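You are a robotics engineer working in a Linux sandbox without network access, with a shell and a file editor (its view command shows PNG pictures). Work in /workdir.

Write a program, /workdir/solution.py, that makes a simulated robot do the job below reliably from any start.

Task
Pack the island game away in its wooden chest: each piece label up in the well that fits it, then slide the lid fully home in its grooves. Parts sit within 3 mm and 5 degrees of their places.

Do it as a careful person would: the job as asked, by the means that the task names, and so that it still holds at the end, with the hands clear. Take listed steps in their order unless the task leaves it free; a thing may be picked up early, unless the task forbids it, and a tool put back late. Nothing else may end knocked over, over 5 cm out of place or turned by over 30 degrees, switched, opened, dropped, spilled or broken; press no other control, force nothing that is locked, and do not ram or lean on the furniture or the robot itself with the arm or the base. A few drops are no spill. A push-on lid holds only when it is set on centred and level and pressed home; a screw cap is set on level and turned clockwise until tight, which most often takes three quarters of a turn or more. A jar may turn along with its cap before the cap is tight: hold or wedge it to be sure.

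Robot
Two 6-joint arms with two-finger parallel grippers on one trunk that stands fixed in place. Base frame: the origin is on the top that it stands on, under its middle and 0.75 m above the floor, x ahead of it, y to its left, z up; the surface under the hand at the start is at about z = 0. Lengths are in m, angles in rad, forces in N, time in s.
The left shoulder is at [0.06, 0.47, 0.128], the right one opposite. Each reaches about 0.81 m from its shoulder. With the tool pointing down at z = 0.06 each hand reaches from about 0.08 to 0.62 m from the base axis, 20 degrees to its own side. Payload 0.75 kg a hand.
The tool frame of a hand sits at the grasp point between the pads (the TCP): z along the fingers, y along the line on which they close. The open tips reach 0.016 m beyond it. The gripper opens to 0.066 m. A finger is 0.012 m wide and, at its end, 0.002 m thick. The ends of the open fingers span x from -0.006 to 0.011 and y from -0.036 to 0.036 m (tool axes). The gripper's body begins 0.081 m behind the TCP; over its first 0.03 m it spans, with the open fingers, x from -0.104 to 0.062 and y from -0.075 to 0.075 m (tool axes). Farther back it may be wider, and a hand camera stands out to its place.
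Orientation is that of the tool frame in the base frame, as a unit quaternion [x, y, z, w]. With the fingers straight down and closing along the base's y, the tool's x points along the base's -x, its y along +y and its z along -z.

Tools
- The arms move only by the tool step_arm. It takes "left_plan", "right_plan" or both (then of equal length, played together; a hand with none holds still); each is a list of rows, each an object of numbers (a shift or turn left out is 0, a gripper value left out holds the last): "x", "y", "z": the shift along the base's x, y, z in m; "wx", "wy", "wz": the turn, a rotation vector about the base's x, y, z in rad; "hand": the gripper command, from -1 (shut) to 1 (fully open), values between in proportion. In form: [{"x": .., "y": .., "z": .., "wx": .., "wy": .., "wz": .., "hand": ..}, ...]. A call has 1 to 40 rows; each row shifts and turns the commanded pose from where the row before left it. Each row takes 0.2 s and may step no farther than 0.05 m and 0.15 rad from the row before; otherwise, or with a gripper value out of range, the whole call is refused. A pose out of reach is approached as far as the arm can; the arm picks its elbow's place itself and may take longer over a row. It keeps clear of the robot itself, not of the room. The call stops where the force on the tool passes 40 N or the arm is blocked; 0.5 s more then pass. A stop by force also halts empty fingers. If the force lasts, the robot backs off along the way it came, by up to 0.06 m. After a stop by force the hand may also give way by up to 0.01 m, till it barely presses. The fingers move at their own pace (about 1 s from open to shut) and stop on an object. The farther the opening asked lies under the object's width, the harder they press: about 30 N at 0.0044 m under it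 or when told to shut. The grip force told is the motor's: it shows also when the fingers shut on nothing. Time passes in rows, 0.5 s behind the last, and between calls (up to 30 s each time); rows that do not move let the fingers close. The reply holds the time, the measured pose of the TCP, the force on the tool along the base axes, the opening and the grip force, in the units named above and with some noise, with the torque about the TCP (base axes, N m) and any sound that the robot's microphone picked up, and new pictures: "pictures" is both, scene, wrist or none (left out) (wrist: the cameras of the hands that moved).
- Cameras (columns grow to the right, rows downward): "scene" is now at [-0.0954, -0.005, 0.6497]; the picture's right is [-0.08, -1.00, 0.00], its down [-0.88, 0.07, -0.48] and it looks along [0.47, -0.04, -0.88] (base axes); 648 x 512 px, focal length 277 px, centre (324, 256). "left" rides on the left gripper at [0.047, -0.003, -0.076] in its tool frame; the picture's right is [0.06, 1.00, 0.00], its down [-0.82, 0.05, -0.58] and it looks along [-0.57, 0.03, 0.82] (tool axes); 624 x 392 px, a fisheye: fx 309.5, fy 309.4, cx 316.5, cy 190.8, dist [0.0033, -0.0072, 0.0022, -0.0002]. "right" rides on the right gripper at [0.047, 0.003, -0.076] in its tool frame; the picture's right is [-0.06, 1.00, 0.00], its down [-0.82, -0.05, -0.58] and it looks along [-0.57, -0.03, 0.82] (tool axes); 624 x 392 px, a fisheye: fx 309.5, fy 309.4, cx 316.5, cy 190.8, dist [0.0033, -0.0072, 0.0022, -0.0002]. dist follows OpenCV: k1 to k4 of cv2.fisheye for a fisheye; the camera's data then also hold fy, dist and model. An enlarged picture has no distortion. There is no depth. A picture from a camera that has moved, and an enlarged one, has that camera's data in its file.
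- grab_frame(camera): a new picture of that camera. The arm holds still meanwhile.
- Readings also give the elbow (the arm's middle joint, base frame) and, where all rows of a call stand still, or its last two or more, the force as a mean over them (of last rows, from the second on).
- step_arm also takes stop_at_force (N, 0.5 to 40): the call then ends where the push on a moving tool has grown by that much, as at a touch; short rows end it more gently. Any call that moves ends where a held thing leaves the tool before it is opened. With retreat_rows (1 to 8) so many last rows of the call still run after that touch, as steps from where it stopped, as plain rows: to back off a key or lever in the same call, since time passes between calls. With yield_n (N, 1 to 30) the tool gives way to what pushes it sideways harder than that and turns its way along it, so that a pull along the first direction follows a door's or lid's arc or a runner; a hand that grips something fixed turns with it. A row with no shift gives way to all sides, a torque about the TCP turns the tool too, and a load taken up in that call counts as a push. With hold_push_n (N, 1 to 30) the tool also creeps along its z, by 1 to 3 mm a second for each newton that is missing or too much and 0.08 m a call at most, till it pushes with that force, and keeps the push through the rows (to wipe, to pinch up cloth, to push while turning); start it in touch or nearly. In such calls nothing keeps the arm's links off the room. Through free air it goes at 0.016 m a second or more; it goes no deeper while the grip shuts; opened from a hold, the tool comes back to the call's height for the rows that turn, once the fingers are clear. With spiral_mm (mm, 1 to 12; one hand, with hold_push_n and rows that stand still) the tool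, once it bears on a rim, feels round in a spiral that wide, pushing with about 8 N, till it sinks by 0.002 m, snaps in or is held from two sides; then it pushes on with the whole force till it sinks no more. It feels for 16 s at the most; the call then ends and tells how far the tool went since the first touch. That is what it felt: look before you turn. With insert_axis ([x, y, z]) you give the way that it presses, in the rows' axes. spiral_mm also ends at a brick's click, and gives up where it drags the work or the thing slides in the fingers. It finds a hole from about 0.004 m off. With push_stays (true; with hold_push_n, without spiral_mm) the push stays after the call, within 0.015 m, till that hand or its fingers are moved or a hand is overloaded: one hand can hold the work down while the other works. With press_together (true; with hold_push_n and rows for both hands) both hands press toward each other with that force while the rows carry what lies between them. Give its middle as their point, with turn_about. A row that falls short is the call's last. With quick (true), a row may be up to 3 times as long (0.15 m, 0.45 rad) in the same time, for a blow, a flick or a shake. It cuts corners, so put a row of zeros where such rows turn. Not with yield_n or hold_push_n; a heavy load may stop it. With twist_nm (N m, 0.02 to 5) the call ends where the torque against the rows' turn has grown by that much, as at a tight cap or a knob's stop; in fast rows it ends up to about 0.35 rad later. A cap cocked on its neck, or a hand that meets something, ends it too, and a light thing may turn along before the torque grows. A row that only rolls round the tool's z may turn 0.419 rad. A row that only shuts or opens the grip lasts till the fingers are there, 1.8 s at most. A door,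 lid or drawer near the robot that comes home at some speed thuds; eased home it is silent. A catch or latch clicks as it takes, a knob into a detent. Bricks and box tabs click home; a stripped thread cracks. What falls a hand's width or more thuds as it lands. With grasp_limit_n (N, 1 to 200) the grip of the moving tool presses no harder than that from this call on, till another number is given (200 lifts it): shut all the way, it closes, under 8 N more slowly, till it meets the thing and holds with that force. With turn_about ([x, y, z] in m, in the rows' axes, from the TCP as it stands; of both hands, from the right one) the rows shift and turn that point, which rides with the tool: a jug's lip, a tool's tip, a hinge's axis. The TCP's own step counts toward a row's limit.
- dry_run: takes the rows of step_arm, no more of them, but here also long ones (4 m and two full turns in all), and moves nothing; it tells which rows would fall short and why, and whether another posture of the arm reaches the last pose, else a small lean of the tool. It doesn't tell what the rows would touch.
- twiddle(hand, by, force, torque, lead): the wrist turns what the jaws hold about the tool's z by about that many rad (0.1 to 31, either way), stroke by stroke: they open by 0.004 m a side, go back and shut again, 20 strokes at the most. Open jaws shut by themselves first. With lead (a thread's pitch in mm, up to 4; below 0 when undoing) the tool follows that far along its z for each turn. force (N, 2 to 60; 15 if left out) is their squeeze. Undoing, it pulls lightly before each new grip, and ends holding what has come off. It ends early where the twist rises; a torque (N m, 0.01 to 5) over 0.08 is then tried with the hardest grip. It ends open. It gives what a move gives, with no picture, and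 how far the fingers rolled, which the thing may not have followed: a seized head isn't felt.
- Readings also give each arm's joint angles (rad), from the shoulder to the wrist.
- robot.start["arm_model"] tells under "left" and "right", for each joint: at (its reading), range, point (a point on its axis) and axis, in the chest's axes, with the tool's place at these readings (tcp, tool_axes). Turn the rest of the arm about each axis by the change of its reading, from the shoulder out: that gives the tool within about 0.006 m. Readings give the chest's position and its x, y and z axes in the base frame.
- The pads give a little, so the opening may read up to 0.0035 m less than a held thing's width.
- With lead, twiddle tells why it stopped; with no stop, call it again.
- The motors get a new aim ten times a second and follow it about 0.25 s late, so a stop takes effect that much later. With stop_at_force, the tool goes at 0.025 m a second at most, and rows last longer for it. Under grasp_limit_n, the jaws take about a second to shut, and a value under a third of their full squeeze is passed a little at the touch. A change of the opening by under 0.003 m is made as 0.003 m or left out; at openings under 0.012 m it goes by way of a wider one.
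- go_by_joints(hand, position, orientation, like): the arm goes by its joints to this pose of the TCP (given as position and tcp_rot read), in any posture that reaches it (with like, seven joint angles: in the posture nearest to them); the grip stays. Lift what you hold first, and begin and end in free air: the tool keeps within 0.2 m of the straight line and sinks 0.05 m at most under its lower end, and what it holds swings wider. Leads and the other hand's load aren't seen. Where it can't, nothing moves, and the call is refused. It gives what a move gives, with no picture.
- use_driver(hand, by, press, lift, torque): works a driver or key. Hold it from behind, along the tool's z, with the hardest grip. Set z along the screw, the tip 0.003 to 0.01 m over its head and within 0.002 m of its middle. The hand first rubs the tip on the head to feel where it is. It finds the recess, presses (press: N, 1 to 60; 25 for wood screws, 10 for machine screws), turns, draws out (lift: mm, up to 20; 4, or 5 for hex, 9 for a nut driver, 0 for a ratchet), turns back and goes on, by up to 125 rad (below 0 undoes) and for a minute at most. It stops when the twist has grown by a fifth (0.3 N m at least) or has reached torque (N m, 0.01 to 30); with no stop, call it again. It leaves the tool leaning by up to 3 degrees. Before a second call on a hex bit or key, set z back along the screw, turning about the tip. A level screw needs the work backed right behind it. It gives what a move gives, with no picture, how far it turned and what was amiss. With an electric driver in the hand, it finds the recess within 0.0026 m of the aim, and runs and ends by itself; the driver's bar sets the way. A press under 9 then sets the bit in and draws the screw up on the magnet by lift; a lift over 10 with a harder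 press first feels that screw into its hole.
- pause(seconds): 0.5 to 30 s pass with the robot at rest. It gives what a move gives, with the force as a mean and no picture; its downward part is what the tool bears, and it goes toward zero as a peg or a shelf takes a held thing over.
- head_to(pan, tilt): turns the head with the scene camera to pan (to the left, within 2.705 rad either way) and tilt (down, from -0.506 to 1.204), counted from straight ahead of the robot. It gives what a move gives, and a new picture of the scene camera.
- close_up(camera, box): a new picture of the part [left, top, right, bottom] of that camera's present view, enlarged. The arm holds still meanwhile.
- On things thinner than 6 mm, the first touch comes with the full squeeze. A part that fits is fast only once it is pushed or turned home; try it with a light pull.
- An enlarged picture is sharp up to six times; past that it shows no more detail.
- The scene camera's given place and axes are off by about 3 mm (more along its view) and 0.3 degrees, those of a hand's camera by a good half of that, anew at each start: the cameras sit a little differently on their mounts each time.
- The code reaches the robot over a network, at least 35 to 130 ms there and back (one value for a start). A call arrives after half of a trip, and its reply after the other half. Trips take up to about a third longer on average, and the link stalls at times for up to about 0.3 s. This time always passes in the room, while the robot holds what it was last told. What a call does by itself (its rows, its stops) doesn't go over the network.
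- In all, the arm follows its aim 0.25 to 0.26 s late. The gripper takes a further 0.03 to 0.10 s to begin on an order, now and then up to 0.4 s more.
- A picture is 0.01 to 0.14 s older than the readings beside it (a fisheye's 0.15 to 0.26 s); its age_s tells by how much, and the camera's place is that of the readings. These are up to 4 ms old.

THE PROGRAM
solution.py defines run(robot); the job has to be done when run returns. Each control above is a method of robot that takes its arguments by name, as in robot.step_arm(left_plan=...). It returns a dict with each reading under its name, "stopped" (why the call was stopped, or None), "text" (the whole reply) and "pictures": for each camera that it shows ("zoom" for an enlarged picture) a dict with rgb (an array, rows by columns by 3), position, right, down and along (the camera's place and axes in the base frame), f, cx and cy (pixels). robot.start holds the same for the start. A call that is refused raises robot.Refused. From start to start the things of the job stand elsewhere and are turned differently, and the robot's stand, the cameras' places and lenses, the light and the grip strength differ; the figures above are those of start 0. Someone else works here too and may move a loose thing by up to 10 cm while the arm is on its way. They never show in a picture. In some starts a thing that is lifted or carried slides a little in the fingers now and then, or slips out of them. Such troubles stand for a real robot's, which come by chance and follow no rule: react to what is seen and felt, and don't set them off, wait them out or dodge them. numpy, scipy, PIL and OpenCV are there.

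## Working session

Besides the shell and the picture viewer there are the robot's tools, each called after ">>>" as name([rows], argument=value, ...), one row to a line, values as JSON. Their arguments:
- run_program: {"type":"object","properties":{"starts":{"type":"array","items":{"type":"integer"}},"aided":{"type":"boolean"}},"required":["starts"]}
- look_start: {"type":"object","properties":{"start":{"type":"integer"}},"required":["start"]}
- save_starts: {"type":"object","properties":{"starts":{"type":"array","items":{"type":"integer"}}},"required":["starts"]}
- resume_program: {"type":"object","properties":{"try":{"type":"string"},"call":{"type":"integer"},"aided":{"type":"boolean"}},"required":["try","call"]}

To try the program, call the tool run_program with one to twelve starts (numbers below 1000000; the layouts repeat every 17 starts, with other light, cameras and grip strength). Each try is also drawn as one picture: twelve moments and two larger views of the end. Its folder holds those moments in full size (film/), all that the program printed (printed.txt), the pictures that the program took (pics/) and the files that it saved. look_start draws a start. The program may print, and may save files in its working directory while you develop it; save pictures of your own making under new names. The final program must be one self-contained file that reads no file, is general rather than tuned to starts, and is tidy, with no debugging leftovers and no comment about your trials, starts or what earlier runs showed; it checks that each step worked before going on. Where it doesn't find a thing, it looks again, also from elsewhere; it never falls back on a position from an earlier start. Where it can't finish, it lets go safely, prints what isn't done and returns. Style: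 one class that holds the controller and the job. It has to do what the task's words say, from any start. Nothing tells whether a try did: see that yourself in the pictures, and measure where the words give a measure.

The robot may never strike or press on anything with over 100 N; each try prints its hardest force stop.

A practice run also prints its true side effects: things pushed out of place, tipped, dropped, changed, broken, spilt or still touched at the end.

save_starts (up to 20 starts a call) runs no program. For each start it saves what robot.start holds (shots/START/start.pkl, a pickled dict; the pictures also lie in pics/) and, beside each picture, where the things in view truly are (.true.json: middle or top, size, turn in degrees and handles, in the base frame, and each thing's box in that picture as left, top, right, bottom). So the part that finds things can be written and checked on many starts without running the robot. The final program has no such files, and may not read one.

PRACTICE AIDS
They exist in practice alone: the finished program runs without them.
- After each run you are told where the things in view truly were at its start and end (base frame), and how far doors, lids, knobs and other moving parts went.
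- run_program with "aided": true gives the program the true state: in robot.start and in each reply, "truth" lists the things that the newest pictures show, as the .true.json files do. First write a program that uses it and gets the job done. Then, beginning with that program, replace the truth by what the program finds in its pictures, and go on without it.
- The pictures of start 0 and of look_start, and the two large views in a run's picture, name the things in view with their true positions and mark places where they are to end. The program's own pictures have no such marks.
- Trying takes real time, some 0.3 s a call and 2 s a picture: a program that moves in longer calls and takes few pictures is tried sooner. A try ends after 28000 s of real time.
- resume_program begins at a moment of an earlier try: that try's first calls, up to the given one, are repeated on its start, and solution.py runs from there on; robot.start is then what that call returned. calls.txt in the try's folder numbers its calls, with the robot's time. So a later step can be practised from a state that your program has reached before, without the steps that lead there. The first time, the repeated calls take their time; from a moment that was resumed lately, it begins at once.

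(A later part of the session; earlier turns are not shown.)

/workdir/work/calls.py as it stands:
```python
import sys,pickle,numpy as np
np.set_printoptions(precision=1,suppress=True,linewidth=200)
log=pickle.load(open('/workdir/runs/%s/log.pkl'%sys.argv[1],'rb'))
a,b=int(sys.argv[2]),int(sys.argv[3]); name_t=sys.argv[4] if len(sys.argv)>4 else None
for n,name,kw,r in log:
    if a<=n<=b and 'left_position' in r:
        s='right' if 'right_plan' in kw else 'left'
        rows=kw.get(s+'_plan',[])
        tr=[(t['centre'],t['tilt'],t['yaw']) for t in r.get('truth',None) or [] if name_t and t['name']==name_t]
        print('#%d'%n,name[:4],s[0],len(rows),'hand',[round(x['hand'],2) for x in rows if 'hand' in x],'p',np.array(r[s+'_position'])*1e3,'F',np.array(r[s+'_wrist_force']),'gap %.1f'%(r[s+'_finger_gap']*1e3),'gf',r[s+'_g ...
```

```bash
cd /workdir && for s in 1 2 4 5; do echo == $s; grep -E -B2 -A3 ">> (the|missed|#)" runs/012_start$s/dev.txt | grep -v "^>> stopped" | cut -c1-165 | head -44; done
```

```text
== 1
#143 t305   see left tide card box  OK sup 0.89 con 0.69 n97 surp 14 inn [ 3.  -2.7 -3.5] [-3.1 -4.1 -0.5] vs truth [ 3.7  0.9 -3.5] tilt 0
#143 t305   misfit off 6.14 h -3.3 tilt 5.0 xy -2.98 2.73 yaw 0.50 F 
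>> the tide card box doesn't sit down in its well
#145 t308 PICK tide card box left lean 4 w 21 cost 0.8 onward 0.1 q [-1.2  0.6  1.2  0.1  1.2 -1.1]
#146 t310   see left tide card box  OK sup 0.89 con 0.65 n93 surp 1 inn [-2.7  1.3  1.7] [2.1 3.1 0.3] vs truth [ 3.2  1.1 -2.3] tilt 0
#147 t312   see left tide card box  OK sup 0.83 con 0.66 n95 surp 1 inn [-0.1  0.4  0.9] [0.5 0.2 0. ] vs truth [ 3.1  1.1 -1.9] tilt 0
== 2
#25 t68   see left chest  FAIL sup 0.15 con 0.08 n250 surp 0 inn [ 0.6  1.5 -0.7] [0.  0.  0.1] vs truth [69.1 40.5  0. ] tilt 0
#25 t68   see left chest  OK sup 0.86 con 0.51 n223 surp 0 inn [-6.1  4.7  2.2] [-0.4 -0.  -5.5] vs truth [-1.2 -1.   0. ] tilt 0
>> the chest is not where it was
#27 t72 INSERT ship box release 4 q [-1.2  0.6  1.3 -0.   1.2 -1.2]
#28 t75   see left ship box held OK sup 0.88 con 0.67 n96 surp 3 inn [-0.2  0.2  0.1] [ 0.2 -0.   0.1] vs truth [-1.1 -0.8 -0.8] tilt 1
#28 t75   see left chest  OK sup 0.82 con 0.46 n240 surp 1 inn [-0.9  0.9 -1.3] [ 0.1  0.2 -0. ] vs truth [-2.1 -0.2  0. ] tilt 0
--
#141 t312   held gap 20.4 force 9.6 grip err [-0.6  0.8  2.2 -0.1  0.1  0.2]
#141 t312 INSERT tide card box release 0 q [-1.3  0.7  1.1 -0.   1.3 -1.2]
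>> #142 STOPPED stopped in row 5 (left hand): the held thing left the tool; the commanded pose is now the measured one
#144 t316 SURVEY ['tide card box']
#152 t321   see head tide card box  OK sup 0.93 con 0.48 n90 surp 0 inn [ 1.6  1.2 -0.6] [0.2 0.1 4.7] vs truth [-5.1  1.3  2. ] tilt 0
--
#189 t400   see right sand timer  OK sup 0.57 con 0.57 n48 surp 15 inn [4.7 4.5 0.1] [-10.7   5.3   0.1] vs truth [ 4.8  5.1 -6. ] tilt 24
#189 t400   misfit off 8.64 h 0.0 tilt 11.8 xy -4.64 -4.54 yaw -0.00 F 
>> the sand timer doesn't sit down in its well
#191 t402 PICK sand timer right lean 28 w 24 cost 3.6 onward 0.3 q [ 0.9  0.2  2.   0.4  0.5 -0.6]
#192 t406   see right sand timer  OK sup 0.72 con 0.69 n48 surp 1 inn [-3.6 -1.9  1.1] [-5.5  5.8 -0.6] vs truth [ 5.8  6.4 -5.9] tilt 24
#193 t408   see right sand timer  OK sup 0.72 con 0.66 n48 surp 2 inn [-0.1  0.7  0.6] [ 0.2 -0.1 -1.2] vs truth [ 5.9  6.5 -5.8] tilt 24
>> missed the sand timer
#199 t416 SURVEY ['sand timer']
#207 t424   see head sand timer  OK sup 0.81 con 0.68 n48 surp 0 inn [-0.7 -1.7 -0.3] [ 0.  0. -0.] vs truth [ 2.4  0.9 -3.6] tilt 0
#207 t424 PICK sand timer right lean 10 w 24 cost 1.2 onward 0.0 q [ 1.   0.3  1.8 -0.   0.9  0.3]
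== 4
#56 t129   held gap 33.0 force 9.8 grip err [ 1.  -0.3  0.2  0.1 -0.   0.6]
#56 t129 INSERT coin tin release 0 q [ 1.1  0.4  1.7 -0.   1.1 -0.5]
>> #57 STOPPED stopped in row 6 (right hand): the held thing left the tool; the commanded pose is now the measured one
#59 t133 SURVEY ['coin tin']
#81 t146 SURVEY ['coin tin']
== 5
#89 t203   see right dice cup  FAIL sup 0.34 con 0.22 n110 surp 180 inn [23.6 54.9 10.5] [ 2.5 -0.9  1.5] vs truth [-25.6 -66.9   1.1] tilt 0
#89 t203   see right dice cup  OK sup 0.68 con 0.50 n116 surp 0 inn [ 0.1  1.6 -0.6] [ 0.5 -0.2  3.2] vs truth [10.2  0.   1.1] tilt 0
>> the dice cup is not where it was
#92 t213 PICK dice cup left lean 30 w 46 cost 1.6 onward 0.6 q [-0.7  0.9  0.8  0.   0.9  0.1]
#93 t221   see left dice cup  OK sup 0.94 con 0.55 n91 surp 2 inn [-3.2  2.5 -0.4] [-0.6 -0.9 -5.6] vs truth [4.7 5.  0. ] tilt 0
#94 t222   see left dice cup  OK sup 0.83 con 0.53 n112 surp 6 inn [ 1.4 -1.4 -0.8] [-0.6 -0.7  0.7] vs truth [ 2.7  6.7 -1.4] tilt 0
--
#146 t328   see left tide card box  OK sup 0.86 con 0.68 n82 surp 10 inn [ 3.  -1.5 -3.1] [-2.5 -4.5 -0.8] vs truth [11.6 -2.1 -2.2] tilt 0
#146 t328   misfit off 5.10 h -2.4 tilt 4.9 xy -2.61 1.48 yaw 0.70 F 
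>> the tide card box doesn't sit down in its well
#149 t338 PICK tide card box right lean 4 w 21 cost 0.9 onward 0.1 q [ 1.2  0.7  1.2 -0.1  1.3  1.2]
#150 t345   see right tide card box  OK sup 0.91 con 0.67 n75 surp 0 inn [-1.8  2.6  1.3] [3.8 3.8 0.8] vs truth [13.  -3.3 -2.1] tilt 0
#151 t347   see right tide card box  OK sup 0.90 con 0.65 n95 surp 1 inn [ 0.1 -0.3 -0.7] [-0.9 -0.4 -0. ] vs truth [12.9 -2.9 -2.2] tilt 0
--
#159 t360   misfit off 0.48 h 16.2 tilt 0.4 xy 0.36 -0.24 yaw -0.11 F [0.2 1.7 1.6]
#160 t362   misfit off 0.42 h 14.8 tilt 0.4 xy 0.35 -0.15 yaw -0.11 F [ 0.2 -0.2  1.9]
>> #161 STOPPED stopped in row 1 (right hand): the held thing left the tool; the commanded pose is now the measured one
#163 t366 SURVEY ['tide card box']
#171 t373   see head tide card box  OK sup 0.93 con 0.66 n86 surp 0 inn [-4.5 -0.2  1.2] [-0.  -0.1  1.9] vs truth [ 9.4 -1.  -3.3] tilt 0
```

```bash
cd /workdir && python3 work/calls.py 012_start4 53 61 'coin tin'; echo; python3 work/calls.py 012_start2 139 146 'dice cup'; echo;  python3 work/calls.py 012_start5 158 165 'sand timer'; for s in 0 1 2 3 4 5; do grep -E "held gap" runs/012_start$s/dev.txt | awk '{printf "%s/%s ", $5,$7}'; echo; done; for s in 0 1 2 3 4 5; do grep -E "INSERT|DONE" runs/012_start$s/dev.txt | awk '{n=substr($1,2); if($3=="INSERT") a=n; else printf "%s:%d ", $4, n-a}'; echo; done
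```

```text
#53 step r 20 hand [0.52] p [ 270.4 -436.2  105.9] F [-0.9  0.8  1.4] gap 49.9 gf 0.1 [([0.266, -0.432, 0.021], 0, 49.0)] 
#54 step r 5 hand [] p [ 271.4 -430.3   62. ] F [ 0.  -0.4  2. ] gap 49.9 gf 0.0 [([0.266, -0.432, 0.021], 0, 49.0)] 
#55 step r 4 hand [] p [ 270.6 -430.6   41.1] F [0.8 0.7 2.9] gap 49.9 gf 0.0 [([0.266, -0.432, 0.021], 0, 49.0)] 
#56 step r 1 hand [-1.0] p [ 270.6 -431.5   40.5] F [-0.9  0.3  3.7] gap 33.0 gf 9.8 [([0.266, -0.432, 0.021], 0, 49.0)] 
#57 step r 23 hand [] p [ 273.  -432.4  120.1] F [ 0.9  0.2 -2.9] gap 25.5 gf 0.1 [([0.259, -0.396, 0.022], 89, 10.0)] 
#58 step r 4 hand [] p [ 273.3 -432.2  120.5] F [ 1.1  0.2 -0.7] gap 0.0 gf 0.1 [([0.259, -0.396, 0.022], 89, 10.0)] 
#59 step r 2 hand [] p [ 273.2 -432.3  120.4] F [ 0.  -0.1  0.7] gap 0.0 gf 0.2 [([0.259, -0.396, 0.022], 89, 10.0)] 
#60 step r 17 hand [] p [ 269.8 -624.3  199. ] F [-0.2  0.6  0.4] gap 0.0 gf 0.1 [([0.259, -0.396, 0.022], 89, 10.0)] 
#61 head l 0 hand [] p [273.4 614.5 214.8] F [-1.1  0.1  0.8] gap 43.9 gf 0.1 [([0.259, -0.396, 0.022], 89, 10.0)] 

#139 step l 5 hand [] p [240.5 436.9  69.7] F [ 0.5 -1.   2.1] gap 37.1 gf 0.1 [([0.288, -0.137, 0.028], 0, 177.0)] 
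#140 step l 4 hand [] p [242.  437.6  47.4] F [ 0.5 -0.1  3.3] gap 37.1 gf 0.1 [([0.288, -0.137, 0.028], 0, 177.0)] 
#141 step l 1 hand [-1.0] p [242.  438.   46.1] F [ 0.9 -0.3  5.3] gap 20.4 gf 9.6 [([0.288, -0.137, 0.028], 0, 177.0)] 
#142 step l 27 hand [] p [243.7 436.2 119.1] F [ 0.6 -0.9 -2.7] gap 0.0 gf 0.0 [([0.288, -0.137, 0.028], 0, 177.0)] 
#143 step l 4 hand [] p [243.5 436.2 119.2] F [-0.8 -0.8  0.3] gap 0.0 gf 1.1 [([0.288, -0.137, 0.028], 0, 177.0)] 
#144 step l 2 hand [] p [243.5 436.2 119.2] F [-0.5  0.6 -0.7] gap 0.0 gf 0.8 [([0.288, -0.137, 0.028], 0, 177.0)] 
#145 step l 17 hand [] p [278.  620.3 198. ] F [0.1 0.5 2.2] gap 0.0 gf 0.8 [([0.288, -0.137, 0.028], 0, 177.0)] 
#146 head l 0 hand [] p [277.7 620.2 196.6] F [-0.8  1.   2. ] gap 0.0 gf 1.3 [([0.288, -0.137, 0.028], 0, 177.0)] 

#158 step r 1 hand [] p [266.  -2.  71.] F [0.5 0.2 1.8] gap 20.4 gf 10.6 [([0.044, -0.123, 0.022], 0, -82.0)] 
#159 step r 2 hand [] p [265.3  -1.7  67.4] F [0.2 1.7 1.6] gap 20.4 gf 10.6 [([0.044, -0.123, 0.022], 0, -82.0)] 
#160 step r 1 hand [] p [265.3  -1.8  66. ] F [ 0.2 -0.2  1.9] gap 20.9 gf 0.1 [([0.044, -0.123, 0.022], 0, -82.0)] 
#161 step r 1 hand [] p [264.6  -0.   64.2] F [ 0.3 -0.3  2.6] gap 0.0 gf 14.7 [([0.044, -0.123, 0.022], 0, -82.0)] 
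#162 step r 4 hand [] p [264.5  -0.5  64.5] F [-0.4 -1.2 -0.6] gap 0.0 gf 14.6 [([0.044, -0.123, 0.022], 0, -82.0)] 
#163 step r 4 hand [] p [263.8  -1.2  87.8] F [-0.5  0.5 -3.4] gap 0.0 gf 14.8 [([0.044, -0.123, 0.022], 0, -82.0)] 
#164 step r 31 hand [] p [ 268.2 -615.1  211.5] F [0.5 0.3 1.8] gap 0.0 gf 14.4 [([0.044, -0.123, 0.022], 0, -82.0)] 
#165 head l 0 hand [] p [263.4 617.7 208.7] F [-1.  -0.3  0.1] gap 25.4 gf 0.0 [([0.044, -0.123, 0.022], 0, -82.0)] 
35.0/11.2 39.0/10.9 32.9/10.5 43.5/10.1 43.5/10.0 42.6/9.1 42.6/10.1 20.3/11.0 23.0/10.9 
34.8/11.7 38.8/11.1 32.8/10.6 43.6/11.5 42.4/10.4 42.4/10.4 20.4/10.2 20.4/11.6 23.2/11.1 
52.9/9.5 35.0/10.1 38.9/9.8 33.0/9.9 43.7/10.3 42.8/8.8 43.0/8.9 20.4/9.6 20.6/9.7 23.0/9.5 23.0/10.0 
35.0/9.5 38.8/9.6 32.9/9.1 43.7/9.9 42.3/9.4 42.3/8.9 20.6/10.0 23.1/10.1 
34.8/9.9 39.0/10.3 33.0/9.8 43.7/9.5 43.7/9.5 42.6/9.4 41.9/9.2 20.5/9.8 23.1/10.0 
35.0/9.5 38.9/9.2 33.1/10.1 43.6/10.2 42.6/9.1 42.6/8.8 20.4/10.9 20.4/10.6 20.4/10.5 23.0/10.5 
ship:15 pawn:16 coin:19 map:21 dice:16 tide:12 sand:15 
ship:16 pawn:16 coin:15 map:16 dice:13 tide:19 sand:16 
ship:18 pawn:7 coin:19 map:13 dice:19 tide:12 sand:16 
ship:16 pawn:18 coin:16 map:12 dice:19 tide:16 sand:16 
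ship:16 pawn:16 map:15 dice:15 tide:10 sand:18 
ship:13 pawn:16 coin:13 map:16 dice:15 tide:16 sand:10 
```

```bash
cd /workdir && cat build.sh && wc -l src/*.py && cat src/p1_geometry.py src/p2_shapes.py
```

```text
#!/bin/sh
# build.sh [dev] [extra file]
cd /workdir
cat src/p*.py > solution.py
if [ "$1" = dev ]; then cat work/dev.py $2 >> solution.py; fi
python3 -m py_compile solution.py && wc -l solution.py
   83 src/p1_geometry.py
  148 src/p2_shapes.py
  207 src/p3_vision.py
   99 src/p4_arm.py
  582 src/p5_packer.py
 1119 total
"""Packs the island game into its chest and slides the lid home."""
import itertools
from types import SimpleNamespace as Record

import cv2
import numpy as np
from scipy.linalg import block_diag
from scipy.spatial import ConvexHull
from scipy.spatial.transform import Rotation

MM = 1e-3
DEG = np.pi / 180
UP = np.array([0.0, 0.0, 1.0])


# ---------------------------------------------------------------- poses

def pose(rotation=np.eye(3), position=(0, 0, 0)):
    T = np.eye(4)
    T[:3, :3], T[:3, 3] = rotation, position
    return T


def shift(x, y, z):
    return pose(position=(x, y, z))


def turn(axis, angle):
    """Pose turned about the x (0), y (1) or z (2) axis."""
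    T, a, b = np.eye(4), (axis + 1) % 3, (axis + 2) % 3
    T[a, a] = T[b, b] = np.cos(angle)
    T[b, a], T[a, b] = np.sin(angle), -np.sin(angle)
    return T


def inverse(T):
    return pose(T[:3, :3].T, -T[:3, :3].T @ T[:3, 3])


def apply(T, points):
    return np.asarray(points) @ T[:3, :3].T + T[:3, 3]


def twist(v):
    """Pose (or stack of poses) from a shift followed by a rotation vector."""
    v = np.asarray(v, float)
    T = np.zeros(v.shape[:-1] + (4, 4))
    T[..., :3, :3] = Rotation.from_rotvec(v[..., 3:]).as_matrix()
    T[..., :3, 3], T[..., 3, 3] = v[..., :3], 1
    return T


def untwist(T):
    return np.r_[T[:3, 3], Rotation.from_matrix(T[:3, :3]).as_rotvec()]


def difference(target, start):
    """Shift and rotation vector, in base axes, that lead from one pose to another."""
    return np.r_[target[:3, 3] - start[:3, 3],
                 Rotation.from_matrix(target[:3, :3] @ start[:3, :3].T).as_rotvec()]


def unit(v):
    return v / (np.linalg.norm(v, axis=-1, keepdims=True) + 1e-12)


def angle_between(a, b):
    return np.arccos(np.clip(a @ b, -1, 1))


def lattice(low, high, spacing):
    axes = [np.linspace(a, b, int((b - a) / spacing) + 2) for a, b in zip(low, high)]
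    return np.array(list(itertools.product(*axes)))


def doubt(T, sideways, height, tilt, yaw, pivot=None):
    """Covariance, in the frame of pose T, of an upset given in mm and degrees along the base's axes."""
    arm = np.zeros(3) if pivot is None else T[:3, 3] - pivot
    A = block_diag(T[:3, :3].T, T[:3, :3].T)
    A[:3, 3:] = T[:3, :3].T @ np.cross(np.eye(3), arm).T
    return A @ np.diag(np.r_[np.array([sideways, sideways, height]) * MM, np.array([tilt, tilt, yaw]) * DEG] ** 2) @ A.T


# ---------------------------------------------------------------- shapes

COLOURS = ("white", "blue", "sea", "teal", "green", "red", "brown", "yellow", "wood", "grey")


def rectangle(length, width):
    return np.array([(-1, -1), (1, -1), (1, 1), (-1, 1)]) * (length / 2, width / 2)


def circle(diameter, sides=48):
    a = np.arange(sides) * 2 * np.pi / sides
    return np.c_[np.cos(a), np.sin(a)] * diameter / 2


def figure(size):
    return rectangle(*size) if len(size) == 2 else circle(*size)


def at_height(polygon, z):
    return np.c_[polygon, np.full(len(polygon), z)]


def edge(a, b, face, beyond, colour, step, crease=False):
    """Samples along an edge (given in mm) of a face, which lies on its left.

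    Columns: point, direction, normal of the face, normal of the face beyond the edge,
    colour, and whether it also shows when both faces are in view.
    """
    n = max(1, int(np.linalg.norm(b - a) / step))
    points = a + (np.arange(n)[:, None] + 0.5) / n * (b - a)
    rest = np.r_[unit(b - a), face, beyond, COLOURS.index(colour), crease]
    return np.c_[points * MM, np.tile(rest, (n, 1))]


def sides(polygon, z):
    """Start, end and outward normal of each side of an anticlockwise polygon."""
    corners = at_height(polygon, z)
    ends = np.roll(corners, -1, axis=0)
    return list(zip(corners, ends, unit(np.cross(ends - corners, UP))))


def mark(polygon, z, colour, step):
    return [edge(a, b, UP, -UP, colour, step) for a, b, _ in sides(polygon, z)]


def prism(polygon, bottom, top, colour, step, foot=None):
    edges, walls, drop = [], sides(polygon, top), UP * (top - bottom)
    for (a, b, n), (_, _, m) in zip(walls, walls[1:] + walls[:1]):
        for p, q, other, tint in ((a, b, UP, colour), (b - drop, a - drop, -UP, foot or colour)):
            edges += [edge(p, q, other, n, colour, step), edge(q, p, n, other, tint, step)]
        if top - bottom > 2 * step:
            edges += [edge(b - drop, b, n, m, colour, step), edge(b, b - drop, m, n, colour, step)]
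    return edges


def hollow(polygon, floor, top, step):
    edges, drop = [], UP * (top - floor)
    for a, b, n in sides(polygon, top):
        edges += [edge(b, a, UP, -n, "white", step, crease=True),
                  edge(b - drop, a - drop, -n, n, "white", step)]
    return edges


def solid(polygon, bottom, top):
    """Upright convex block (given in mm) as its corners and its bounding planes."""
    polygon = polygon[::3] if len(polygon) > 16 else polygon
    corners = np.r_[at_height(polygon, bottom), at_height(polygon, top)] * MM
    return Record(corners=corners, planes=np.unique(ConvexHull(corners).equations.round(6), axis=0))


def make_shape(edges, solids, colour, turns, shades=(), **more):
    """Shades are the solids that may hide the shape's own edges; turns, how often it fits itself."""
    table = np.vstack(edges)
    corners = np.vstack([s.corners for s in solids])
    low, high = corners.min(0), corners.max(0)
    return Record(points=table[:, :3], along=table[:, 3:6], face=table[:, 6:9], beyond=table[:, 9:12],
                  colours=table[:, 12].astype(int), crease=table[:, 13] > 0, solids=solids,
                  colour=COLOURS.index(colour), corners=corners, size=high - low, middle=(low + high) / 2,
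                  turns=[turn(2, 2 * np.pi * k / turns) for k in range(turns)], round=turns > 4,
                  shades=[s.planes for s in shades], **more)


def grounded(shape, T):
    """Pose with the turn of T at which the shape stands on the origin."""
    R = T[:3, :3]
    return pose(R, -np.r_[(R @ shape.middle)[:2], (shape.corners @ R[2]).min()])


# name: outline, height, label, colour, place of its well in the chest (x, y, turn in degrees)
PIECES = {
    "ship box": ((54, 36), 36, (48, 22), "red", (-72, -33, 90)),
    "pawn box": ((40, 40), 34, (34, 22), "green", (21, -34, 0)),
    "coin tin": ((34,), 32, (29,), "yellow", (73, -34, 0)),
    "map tile box": ((84, 44), 40, (78, 22), "blue", (-50, 37, 0)),
    "dice cup": ((46,), 43, (40,), "brown", (70, 36, 0)),
    "tide card box": ((62, 21), 44, (56, 16), "teal", (-26, -31, 90)),
    "sand timer": ((24,), 44, None, "yellow", (20, 38, 0)),
}
WELL_FLOOR, INSERT_TOP, SILL_TOP, WALL_TOP = 6, 20, 52.6, 64
WELL_PLAY = 1.6


def piece_shape(name):
    outline, height, label, colour, (x, y, angle) = PIECES[name]
    polygon = figure(outline)
    if label:
        shoulder = height - 2 * (name == "dice cup")
        foot = "white" if name == "coin tin" else colour  # the tin mirrors; its foot shows by brightness only
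        edges = prism(polygon, 0, shoulder, colour, 4, foot) + mark(figure(label), height, "white", 3)
    else:
        edges = prism(polygon, 0, height, colour, height)
        edges += [edge(a, b, n, -n, colour, 4) for a, b, n in sides(polygon, height - 4)]
    seat = shift(x * MM, y * MM, WELL_FLOOR * MM) @ turn(2, angle * DEG)
    turns = 24 if len(outline) == 1 else 4 if outline[0] == outline[1] else 2
    return make_shape(edges, [solid(polygon, 0, height)], colour, turns, labelled=bool(label), seat=seat)


def squeezed(shape, axis, share):
    """The shape made narrower by a share along an axis; it bulges a little across that."""
    across = np.cross(UP, axis)
    stretch = np.eye(3) + share * (0.3 * np.outer(across, across) - np.outer(axis, axis))
    return Record(**{**vars(shape), "points": shape.points @ stretch})


def chest_shape():
    """The chest stands on z = 0 and takes its lid from the +x end."""
    walls = np.array([(113, 83), (-113, 83), (-113, -83), (113, -83),
                      (113, -75), (-105, -75), (-105, 75), (113, 75)])
    sill, inside = rectangle(8, 150) + (109, 0), rectangle(210, 150)
    edges = prism(walls, 0, WALL_TOP, "brown", 8) + prism(sill, 0, SILL_TOP, "brown", 8)
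    edges = [e[(abs(e[:, :2]) > (106 * MM, 76 * MM)).any(1) | (e[:, 2] > INSERT_TOP * MM)] for e in edges]
    edges += mark(inside, INSERT_TOP, "white", 6)
    for outline, _, _, _, (x, y, angle) in PIECES.values():
        polygon = figure(np.add(outline, WELL_PLAY))
        polygon = polygon[::2] if len(outline) == 1 else polygon @ turn(2, angle * DEG)[:2, :2].T
        edges += hollow(polygon + (x, y), WELL_FLOOR, INSERT_TOP, 5)
    solids = [solid(rectangle(226, 8) + (0, y), 0, WALL_TOP) for y in (-79, 79)]
    solids += [solid(rectangle(8, 166) - (109, 0), 0, WALL_TOP), solid(sill, 0, SILL_TOP)]
    return make_shape(edges, solids + [solid(inside, 0, INSERT_TOP)], "brown", 1, shades=solids)


def lid_shape():
    plate = rectangle(221, 156.4)
    edges = mark(rectangle(197, 140.2), 5, "sea", 5)
    knob = solid(circle(20), 5, 24)
    return make_shape(edges, [solid(plate, 0, 5), knob], "sea", 2, shades=[knob])
```

```bash
cd /workdir && cat src/p3_vision.py src/p4_arm.py
```

```text
# ---------------------------------------------------------------- seeing

def colour_maps(rgb):
    """How well each pixel agrees with each of COLOURS, from 0 to 1."""
    smooth = cv2.GaussianBlur(rgb, (0, 0), 0.8) + 8
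    u, v = np.log(smooth[..., 0] / smooth[..., 1]), np.log(smooth[..., 1] / smooth[..., 2])
    hue, depth = np.arctan2(v, u) / DEG, np.hypot(u, v)

    def near(middle, width, full):
        return np.exp(-(((hue - middle + 180) % 360 - 180) / width) ** 4) * np.minimum(depth / full, 1) ** 2

    white = 2 * smooth.min(2) / 255
    yellow = np.clip((v - 1.5 * u) / 0.6, 0, 1) * near(80, 25, 0.1)
    return np.stack([white, near(-135, 30, 0.45), near(-165, 35, 0.4), near(170, 28, 0.5), near(118, 25, 0.5),
                     near(8, 16, 0.7), near(30, 19, 0.4), yellow, near(60, 20, 0.3),
                     np.exp(-(depth / 0.28) ** 4)]).astype(np.float32)


def make_view(picture):
    rgb = picture["rgb"].astype(np.float32)
    axes = Rotation.from_matrix(np.array([picture["right"], picture["down"], picture["along"]]).T)
    return Record(lens=picture, rgb=rgb, maps=colour_maps(rgb), clear=np.ones(rgb.shape[:2], np.uint8),
                  pose=pose(axes.as_matrix(), picture["position"]))


def project(view, points):
    """Pixels of points given in the camera's frame."""
    lens, x, y, z = view.lens, points[..., 0], points[..., 1], points[..., 2]
    if lens.get("model") == "fisheye":
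        r = np.hypot(x, y) + 1e-9
        t = np.arctan2(r, z)
        scale = t * np.polyval([*lens["dist"][::-1], 1], t * t) / r
    else:
        scale = 1 / np.maximum(z, 1e-3)
    return np.stack([lens["cx"] - 0.5 + lens["f"] * scale * x,
                     lens["cy"] - 0.5 + lens.get("fy", lens["f"]) * scale * y], -1)


def pixel_index(view, uv):
    """Nearest row and column, and whether they show the room."""
    height, width = view.clear.shape
    column = np.clip(uv[..., 0] + 0.5, 0, width - 1).astype(int)
    row = np.clip(uv[..., 1] + 0.5, 0, height - 1).astype(int)
    inside = (column > 2) & (column < width - 3) & (row > 2) & (row < height - 3)
    return row, column, inside & (view.clear[row, column] > 0)


def hidden(eye, points, blocks):
    """Which points have one of the convex blocks (bounding planes) between them and the eye."""
    result = np.zeros(len(points), bool)
    for planes in blocks:
        start = planes[:, :3] @ eye + planes[:, 3] + 0.3 * MM
        slope = (points - eye) @ planes[:, :3].T + 1e-12
        t = -start / slope
        result |= np.where(slope < 0, t, 0).max(1).clip(0) < np.where(slope > 0, t, 1).min(1).clip(None, 1)
    return result


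def showing(shape, eyes, rows=slice(None)):
    """For each eye (in the shape's frame), which edge samples make a line in the picture."""
    points, face, beyond = shape.points[rows], shape.face[rows], shape.beyond[rows]
    front = eyes @ face.T > (points * face).sum(1)
    other = eyes @ beyond.T - (points * beyond).sum(1)
    wide = other > 0.2 * np.linalg.norm(eyes, axis=1)[:, None]
    return front & ((other < 0) | (wide & shape.crease[rows]))


def trace(view, points, along):
    """Pixels of edge samples (camera frame) and the picture directions toward their faces."""
    uv = project(view, points)
    tangent = unit(project(view, points + along * 0.1 * MM) - uv)
    return uv, tangent[:, ::-1] * (1, -1)


def contrast(view, shape, poses, spread, rows):
    """Mean colour step across the shape's edges, for a stack of poses in the camera's frame."""
    R, p = poses[:, :3, :3], poses[:, :3, 3]
    k, i = np.nonzero(showing(shape, -np.einsum("kji,kj->ki", R, p), rows))
    i = rows[i]
    points = np.einsum("kij,kj->ki", R[k], shape.points[i]) + p[k]
    uv, inward = trace(view, points, np.einsum("kij,kj->ki", R[k], shape.along[i]))
    inward *= np.maximum(spread * view.lens["f"] / np.linalg.norm(points, axis=1), 1)[:, None]
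    row_in, column_in, seen_in = pixel_index(view, uv + inward)
    row_out, column_out, seen_out = pixel_index(view, uv - inward)
    seen = seen_in & seen_out
    step = view.maps[shape.colours[i], row_in, column_in] - view.maps[shape.colours[i], row_out, column_out]
    total = np.bincount(k, np.clip(step, -0.7, 0.7) * seen, len(poses))
    return total / (np.bincount(k, 0.8 * seen + 0.2, len(poses)) + 1)


def thinned(rows, count):
    return np.random.default_rng(0).permutation(rows)[:count]


def search(view, shape, guess, covariance, blocks):
    """Pose of best contrast among those that the covariance allows around a guess."""
    rng = np.random.default_rng(0)
    rows = np.arange(len(shape.points))
    rows = thinned(rows[~hidden(inverse(guess)[:3, 3], shape.points, blocks)], 400)
    root = np.linalg.cholesky(covariance)
    best = np.zeros((1, 6))
    for count, width, spread in ((1200, 1.2, 5), (500, 0.5, 4), (400, 0.3, 3), (300, 0.15, 2), (300, 0.08, 1.5)):
        trial = np.r_[best, best[rng.integers(len(best), size=count)] + width * rng.normal(size=(count, 6))]
        score = contrast(view, shape, guess @ twist(trial @ root.T), spread * MM, rows)
        best = trial[np.argsort(0.001 * (trial ** 2).sum(1) - score)[:count // 50]]
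    return guess @ twist(root @ best[0])


def find_edges(view, uv, inward, colours, reach):
    """Offset (pixels, inward) of the likeliest colour edge at each sample, and whether it is a clear one."""
    offsets = np.arange(-reach - 2, reach + 2.01, 0.5)
    line = uv[:, None] + inward[:, None] * offsets[:, None]
    aside = (inward[:, ::-1] * (1, -1))[:, None]
    profile = sum(cv2.remap(view.rgb, (line + k * aside).astype(np.float32), None, cv2.INTER_CUBIC,
                            borderMode=cv2.BORDER_REPLICATE) for k in (-1, 0, 1)) / 3
    slope = np.linalg.norm(profile[:, 2:] - profile[:, :-2], axis=2)
    before, here, after = slope[:, 2:-4], slope[:, 3:-3], slope[:, 4:-2]
    row, column, _ = pixel_index(view, line)
    agreement = view.maps[colours[:, None], row, column]
    step = agreement[:, 8:] - agreement[:, :-8]
    offsets = offsets[4:-4]
    score = ((here > before) & (here >= after)) * np.sqrt(here) * (0.2 + np.clip(step / 0.15, 0, 1))
    score *= np.exp(-(offsets / reach) ** 2)
    best = np.arange(len(uv)), score.argmax(1)
    a, b, c = before[best], here[best], after[best]
    peak = offsets[best[1]] + 0.25 * (a - c) / np.minimum(a - 2 * b + c, -1e-6)
    return np.where(score[best] > 0, peak, 0), (score[best] > 0) & (b > 5) & (step[best] > 0.04)


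def refine(view, shape, T, guess, covariance, blocks):
    """Fits the shape's edges from pose T on, held loosely to the guess; None if too little shows.

    Light bleeds over edges, so all edges of one colour may lie a fraction of a pixel in or out.
    """
    prior = block_diag(np.linalg.inv(covariance), np.eye(len(COLOURS)) / 0.4 ** 2)
    nudges = twist(np.eye(6) * 1e-5)
    first = np.clip(3 * MM * view.lens["f"] / np.linalg.norm(apply(T, shape.middle)), 4, 14)
    for reach in np.round(np.r_[first, np.geomspace(first, 2, 4), 2]):
        eye = inverse(T)[:3, 3]
        rows = np.flatnonzero(showing(shape, eye[None])[0])
        rows = rows[~hidden(eye, shape.points[rows], blocks)]
        uv, inward = trace(view, apply(T, shape.points[rows]), shape.along[rows] @ T[:3, :3].T)
        seen = pixel_index(view, uv)[2]
        rows, uv, inward = rows[seen], uv[seen], inward[seen]
        if len(rows) < 12:
            return None
        offset, clear = find_edges(view, uv, inward, shape.colours[rows], reach)
        slopes = [((project(view, apply(T @ nudge, shape.points[rows])) - uv) * inward).sum(1) / 1e-5
                  for nudge in nudges]
        J = np.c_[np.transpose(slopes), np.eye(len(COLOURS))[shape.colours[rows]]]
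        step = np.zeros(J.shape[1])
        away = np.r_[untwist(inverse(guess) @ T), step[6:]]
        for scale in (reach / 2, reach / 4, reach / 4):
            weight = clear / (1 + ((offset - J @ step) / scale) ** 2) ** 2 / 0.3 ** 2 / max(1, len(rows) / 40)
            normal = J.T @ (J * weight[:, None]) + prior
            step = np.linalg.solve(normal, J.T @ (weight * offset) - prior @ away)
        T = T @ twist(step[:6])
    information = normal[:6, :6] - prior[:6, :6] - normal[:6, 6:] @ np.linalg.solve(normal[6:, 6:], normal[6:, :6])
    good = clear & (abs(offset - J @ step) < 0.8)
    return Record(pose=T, information=information, support=good.sum() / (len(rows) + 5), rows=rows, good=good,
                  contrast=contrast(view, shape, T[None], 1.5 * MM, rows)[0])


def lasting_error(T):
    """Covariance of what a fit at pose T gets wrong however many edges it sees."""
    sight_line = T[:3, :3].T @ T[:3, 3]
    distance = np.linalg.norm(sight_line)
    return block_diag(np.outer(sight_line, sight_line) * 0.004 ** 2 + np.eye(3) * (0.0007 * distance) ** 2,
                      np.eye(3) * (0.15 + 0.6 * distance) ** 2 * DEG ** 2)


def convincing(fit):
    return fit is not None and fit.support > 0.4 and fit.contrast > 0.15


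def candidates(view, camera, shape, rest):
    """The likeliest places on the table for a shape that rests in a given way, as (score, pose)."""
    extent = shape.size.max()
    step = np.clip(extent / 14, 4 * MM, 14 * MM)
    places = lattice((-0.1, -0.62), (0.72, 0.62), step)
    middles = apply(inverse(camera), at_height(places, apply(rest, shape.middle)[2]))
    row, column, seen = pixel_index(view, project(view, middles))
    half = (0.6 * extent * view.lens["f"] / np.linalg.norm(middles, axis=1)).astype(int) + 1
    sums = cv2.integral(view.maps[shape.colour])
    share = sum(a * b * sums[np.clip(row + a * half, 0, len(sums) - 1),
                             np.clip(column + b * half, 0, sums.shape[1] - 1)]
                for a in (-1, 1) for b in (-1, 1)) / (2 * half) ** 2
    places = places[seen & (share > 0.05)]
    upright = abs(rest[2, 2]) > 0.9
    sweep = 0 if shape.round and upright else np.pi if upright and len(shape.turns) > 1 else 2 * np.pi
    yaws = np.arange(0, sweep + 1e-6, min(3.2 * step / extent, 15 * DEG))
    poses = np.tile([turn(2, yaw) @ rest for yaw in yaws], (len(places), 1, 1, 1))
    poses[..., :2, 3] += places[:, None]
    poses = poses.reshape(-1, 4, 4)
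    rows = np.arange(len(shape.points))
    rows = thinned(rows, 300 if shape.round else 130)
    score = np.concatenate([contrast(view, shape, inverse(camera) @ poses[k:k + 4000], 0.7 * step, rows)
                            for k in range(0, len(poses), 4000)] + [[]])
    found = []
    while len(found) < 3 and score.max(initial=0) > 0.05:
        best = poses[score.argmax()]
        found.append((score.max(), best))
        alike = np.einsum("kij,ij->k", poses[:, :3, :3], best[:3, :3]) > 2.5
        score[alike & (np.linalg.norm(poses[:, :2, 3] - best[:2, 3], axis=1) < 3 * step)] = 0
    return found


# ---------------------------------------------------------------- the arms

SHOULDERS = {"left": np.array([0.06, 0.47, 0.128]), "right": np.array([0.06, -0.47, 0.128])}
UPPER_ARM, FOREARM, HAND = np.array([0.05955, 0, 0.3]), 0.3, 0.1998
STRAIGHT = np.arctan2(UPPER_ARM[0], UPPER_ARM[2])
PLAY = np.array([3, 15, 8, 3, 4, 4]) * 1e-3  # how far friction keeps each joint behind its command
DOWN = turn(1, np.pi)
HAND_CAMERA = shift(0.047, 0, -0.076)
FULL_GAP = 0.066

# Cross-sections of a finger in mm: z, x from, x to, y from, y to (y counts from the pad).
FINGER = [(16, -2, 9, 0, 2), (-20, -11, 16, 3, 17), (-44, -19, 24, 5, 26), (-56, -23, 34, 6, 28),
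          (-81, -23, 34, 6, 28)]
# Blocks of the gripper's body in mm: x from, x to, y from, y to, z from, z to.
BODY = [(-35, 35, -75, 75, -100, -81), (35, 65, -15, 15, -100, -72), (-120, -35, -27, 27, -160, -100),
        (-35, 35, -40, 40, -220, -100)]
# The table, the camera's mast and the arms' bases.
FIXTURES = [solid(rectangle(3000, 3000), -100, 0), solid(rectangle(150, 60) - (45, 0), 0, 700),
            solid(circle(115), 0, 30)]
FIXTURES += [solid(circle(diameter) + shoulder[:2] / MM, 0, height)
             for shoulder in SHOULDERS.values() for diameter, height in ((200, 20), (150, 170))]


def links(side, q):
    """Poses of the shoulder, the elbow, the wrist and the tool."""
    shoulder = shift(*SHOULDERS[side]) @ turn(2, q[0]) @ turn(1, q[1])
    elbow = shoulder @ shift(*UPPER_ARM) @ turn(1, q[2])
    wrist = elbow @ shift(0, 0, FOREARM) @ turn(2, q[3]) @ turn(1, q[4]) @ turn(2, q[5])
    return shoulder, elbow, wrist, wrist @ shift(0, 0, HAND)


def tool_pose(side, q):
    return links(side, q)[-1]


def solve_joints(side, T):
    """Joint angles, elbow up, for a tool pose or a stack of them; out of reach the arm is straight."""
    R = T[..., :3, :3]
    x, y, z = np.moveaxis(T[..., :3, 3] - HAND * R[..., 2] - SHOULDERS[side], -1, 0)
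    upper, radius, swing = np.linalg.norm(UPPER_ARM), np.hypot(x, y), np.arctan2(y, x)
    bend = np.arccos(np.clip((radius ** 2 + z ** 2 - upper ** 2 - FOREARM ** 2) / (2 * upper * FOREARM), -1, 1))
    rise = np.arctan2(radius, z) - np.arctan2(FOREARM * np.sin(bend), upper + FOREARM * np.cos(bend))
    pitch = rise + bend
    ahead = np.stack([np.cos(swing) * np.sin(pitch), np.sin(swing) * np.sin(pitch), np.cos(pitch)], -1)
    across = np.stack([-np.sin(swing), np.cos(swing), 0 * swing], -1)
    M = np.stack([np.cross(across, ahead), across, ahead], -2) @ R
    sign = np.where(M[..., 0, 2] < 0, -1, 1)
    return np.stack([swing, rise - STRAIGHT, bend + STRAIGHT,
                     np.arctan2(sign * M[..., 1, 2], sign * M[..., 0, 2]),
                     sign * np.arccos(np.clip(M[..., 2, 2], -1, 1)),
                     np.arctan2(sign * M[..., 2, 1], -sign * M[..., 2, 0])], -1)


def strain(q):
    """Cost of a posture: it grows toward the joints' limits and is infinite beyond them."""
    swing, rise, bend, roll, pitch, spin = np.moveaxis(q, -1, 0)
    bend = bend - STRAIGHT
    allowed = ((bend > 0.3) & (bend < 2.75) & (abs(swing) < 2.4) & (rise > -1.2) & (rise < 1.17)
               & (abs(roll) < 1.3) & (abs(pitch) > 0.2) & (pitch < 2.1) & (abs(spin) < 2.8))
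    cost = 4 * np.maximum(0.7 - bend, 0) ** 2 + 0.05 * spin ** 2 + 2 * np.maximum(abs(spin) - 2.3, 0) ** 2
    return np.where(allowed, cost + 4 * np.maximum(0.5 - abs(pitch), 0) ** 2, np.inf)


def finger_parts(gap):
    """Points along the edges of the convex parts of both fingers, in the tool frame."""
    rings = [np.array([(x, y, z) for x in (x0, (x0 + x1) / 2, x1) for y in (y0, y1)]) * MM + (0, gap / 2, 0)
             for z, x0, x1, y0, y1 in FINGER]
    parts = [np.linspace(a, b, 12).reshape(-1, 3) for a, b in zip(rings, rings[1:])]
    return parts + [part * (1, -1, 1) for part in parts]


BODY_PARTS = [lattice(block[::2], block[1::2], 25) * MM for block in BODY]


def hand_points(gap):
    return np.vstack(finger_parts(gap) + BODY_PARTS)


def moved_planes(T, planes):
    normals = planes[:, :3] @ T[:3, :3].T
    return np.c_[normals, planes[:, 3] - normals @ T[:3, 3]]


def clearance(points, blocks):
    """About how far the points stay from the nearest of the convex blocks; below zero they are in it."""
    planes, starts = np.vstack(blocks), np.cumsum([0] + [len(b) for b in blocks[:-1]])
    return np.maximum.reduceat(planes[:, :3] @ points.T + planes[:, 3:], starts).min()


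def mask_out(view, parts, margin):
    """Marks convex parts (points in the camera's frame) as standing in front of the room."""
    for points in parts:
        points = points[points[:, 2] > 5 * MM]
        if len(points) > 2:
            hull = cv2.convexHull(np.clip(project(view, points), -4000, 4000).astype(np.int32))
            cv2.fillConvexPoly(view.clear, hull, 0)
            cv2.polylines(view.clear, [hull], True, 0, 2 * margin + 1)
```

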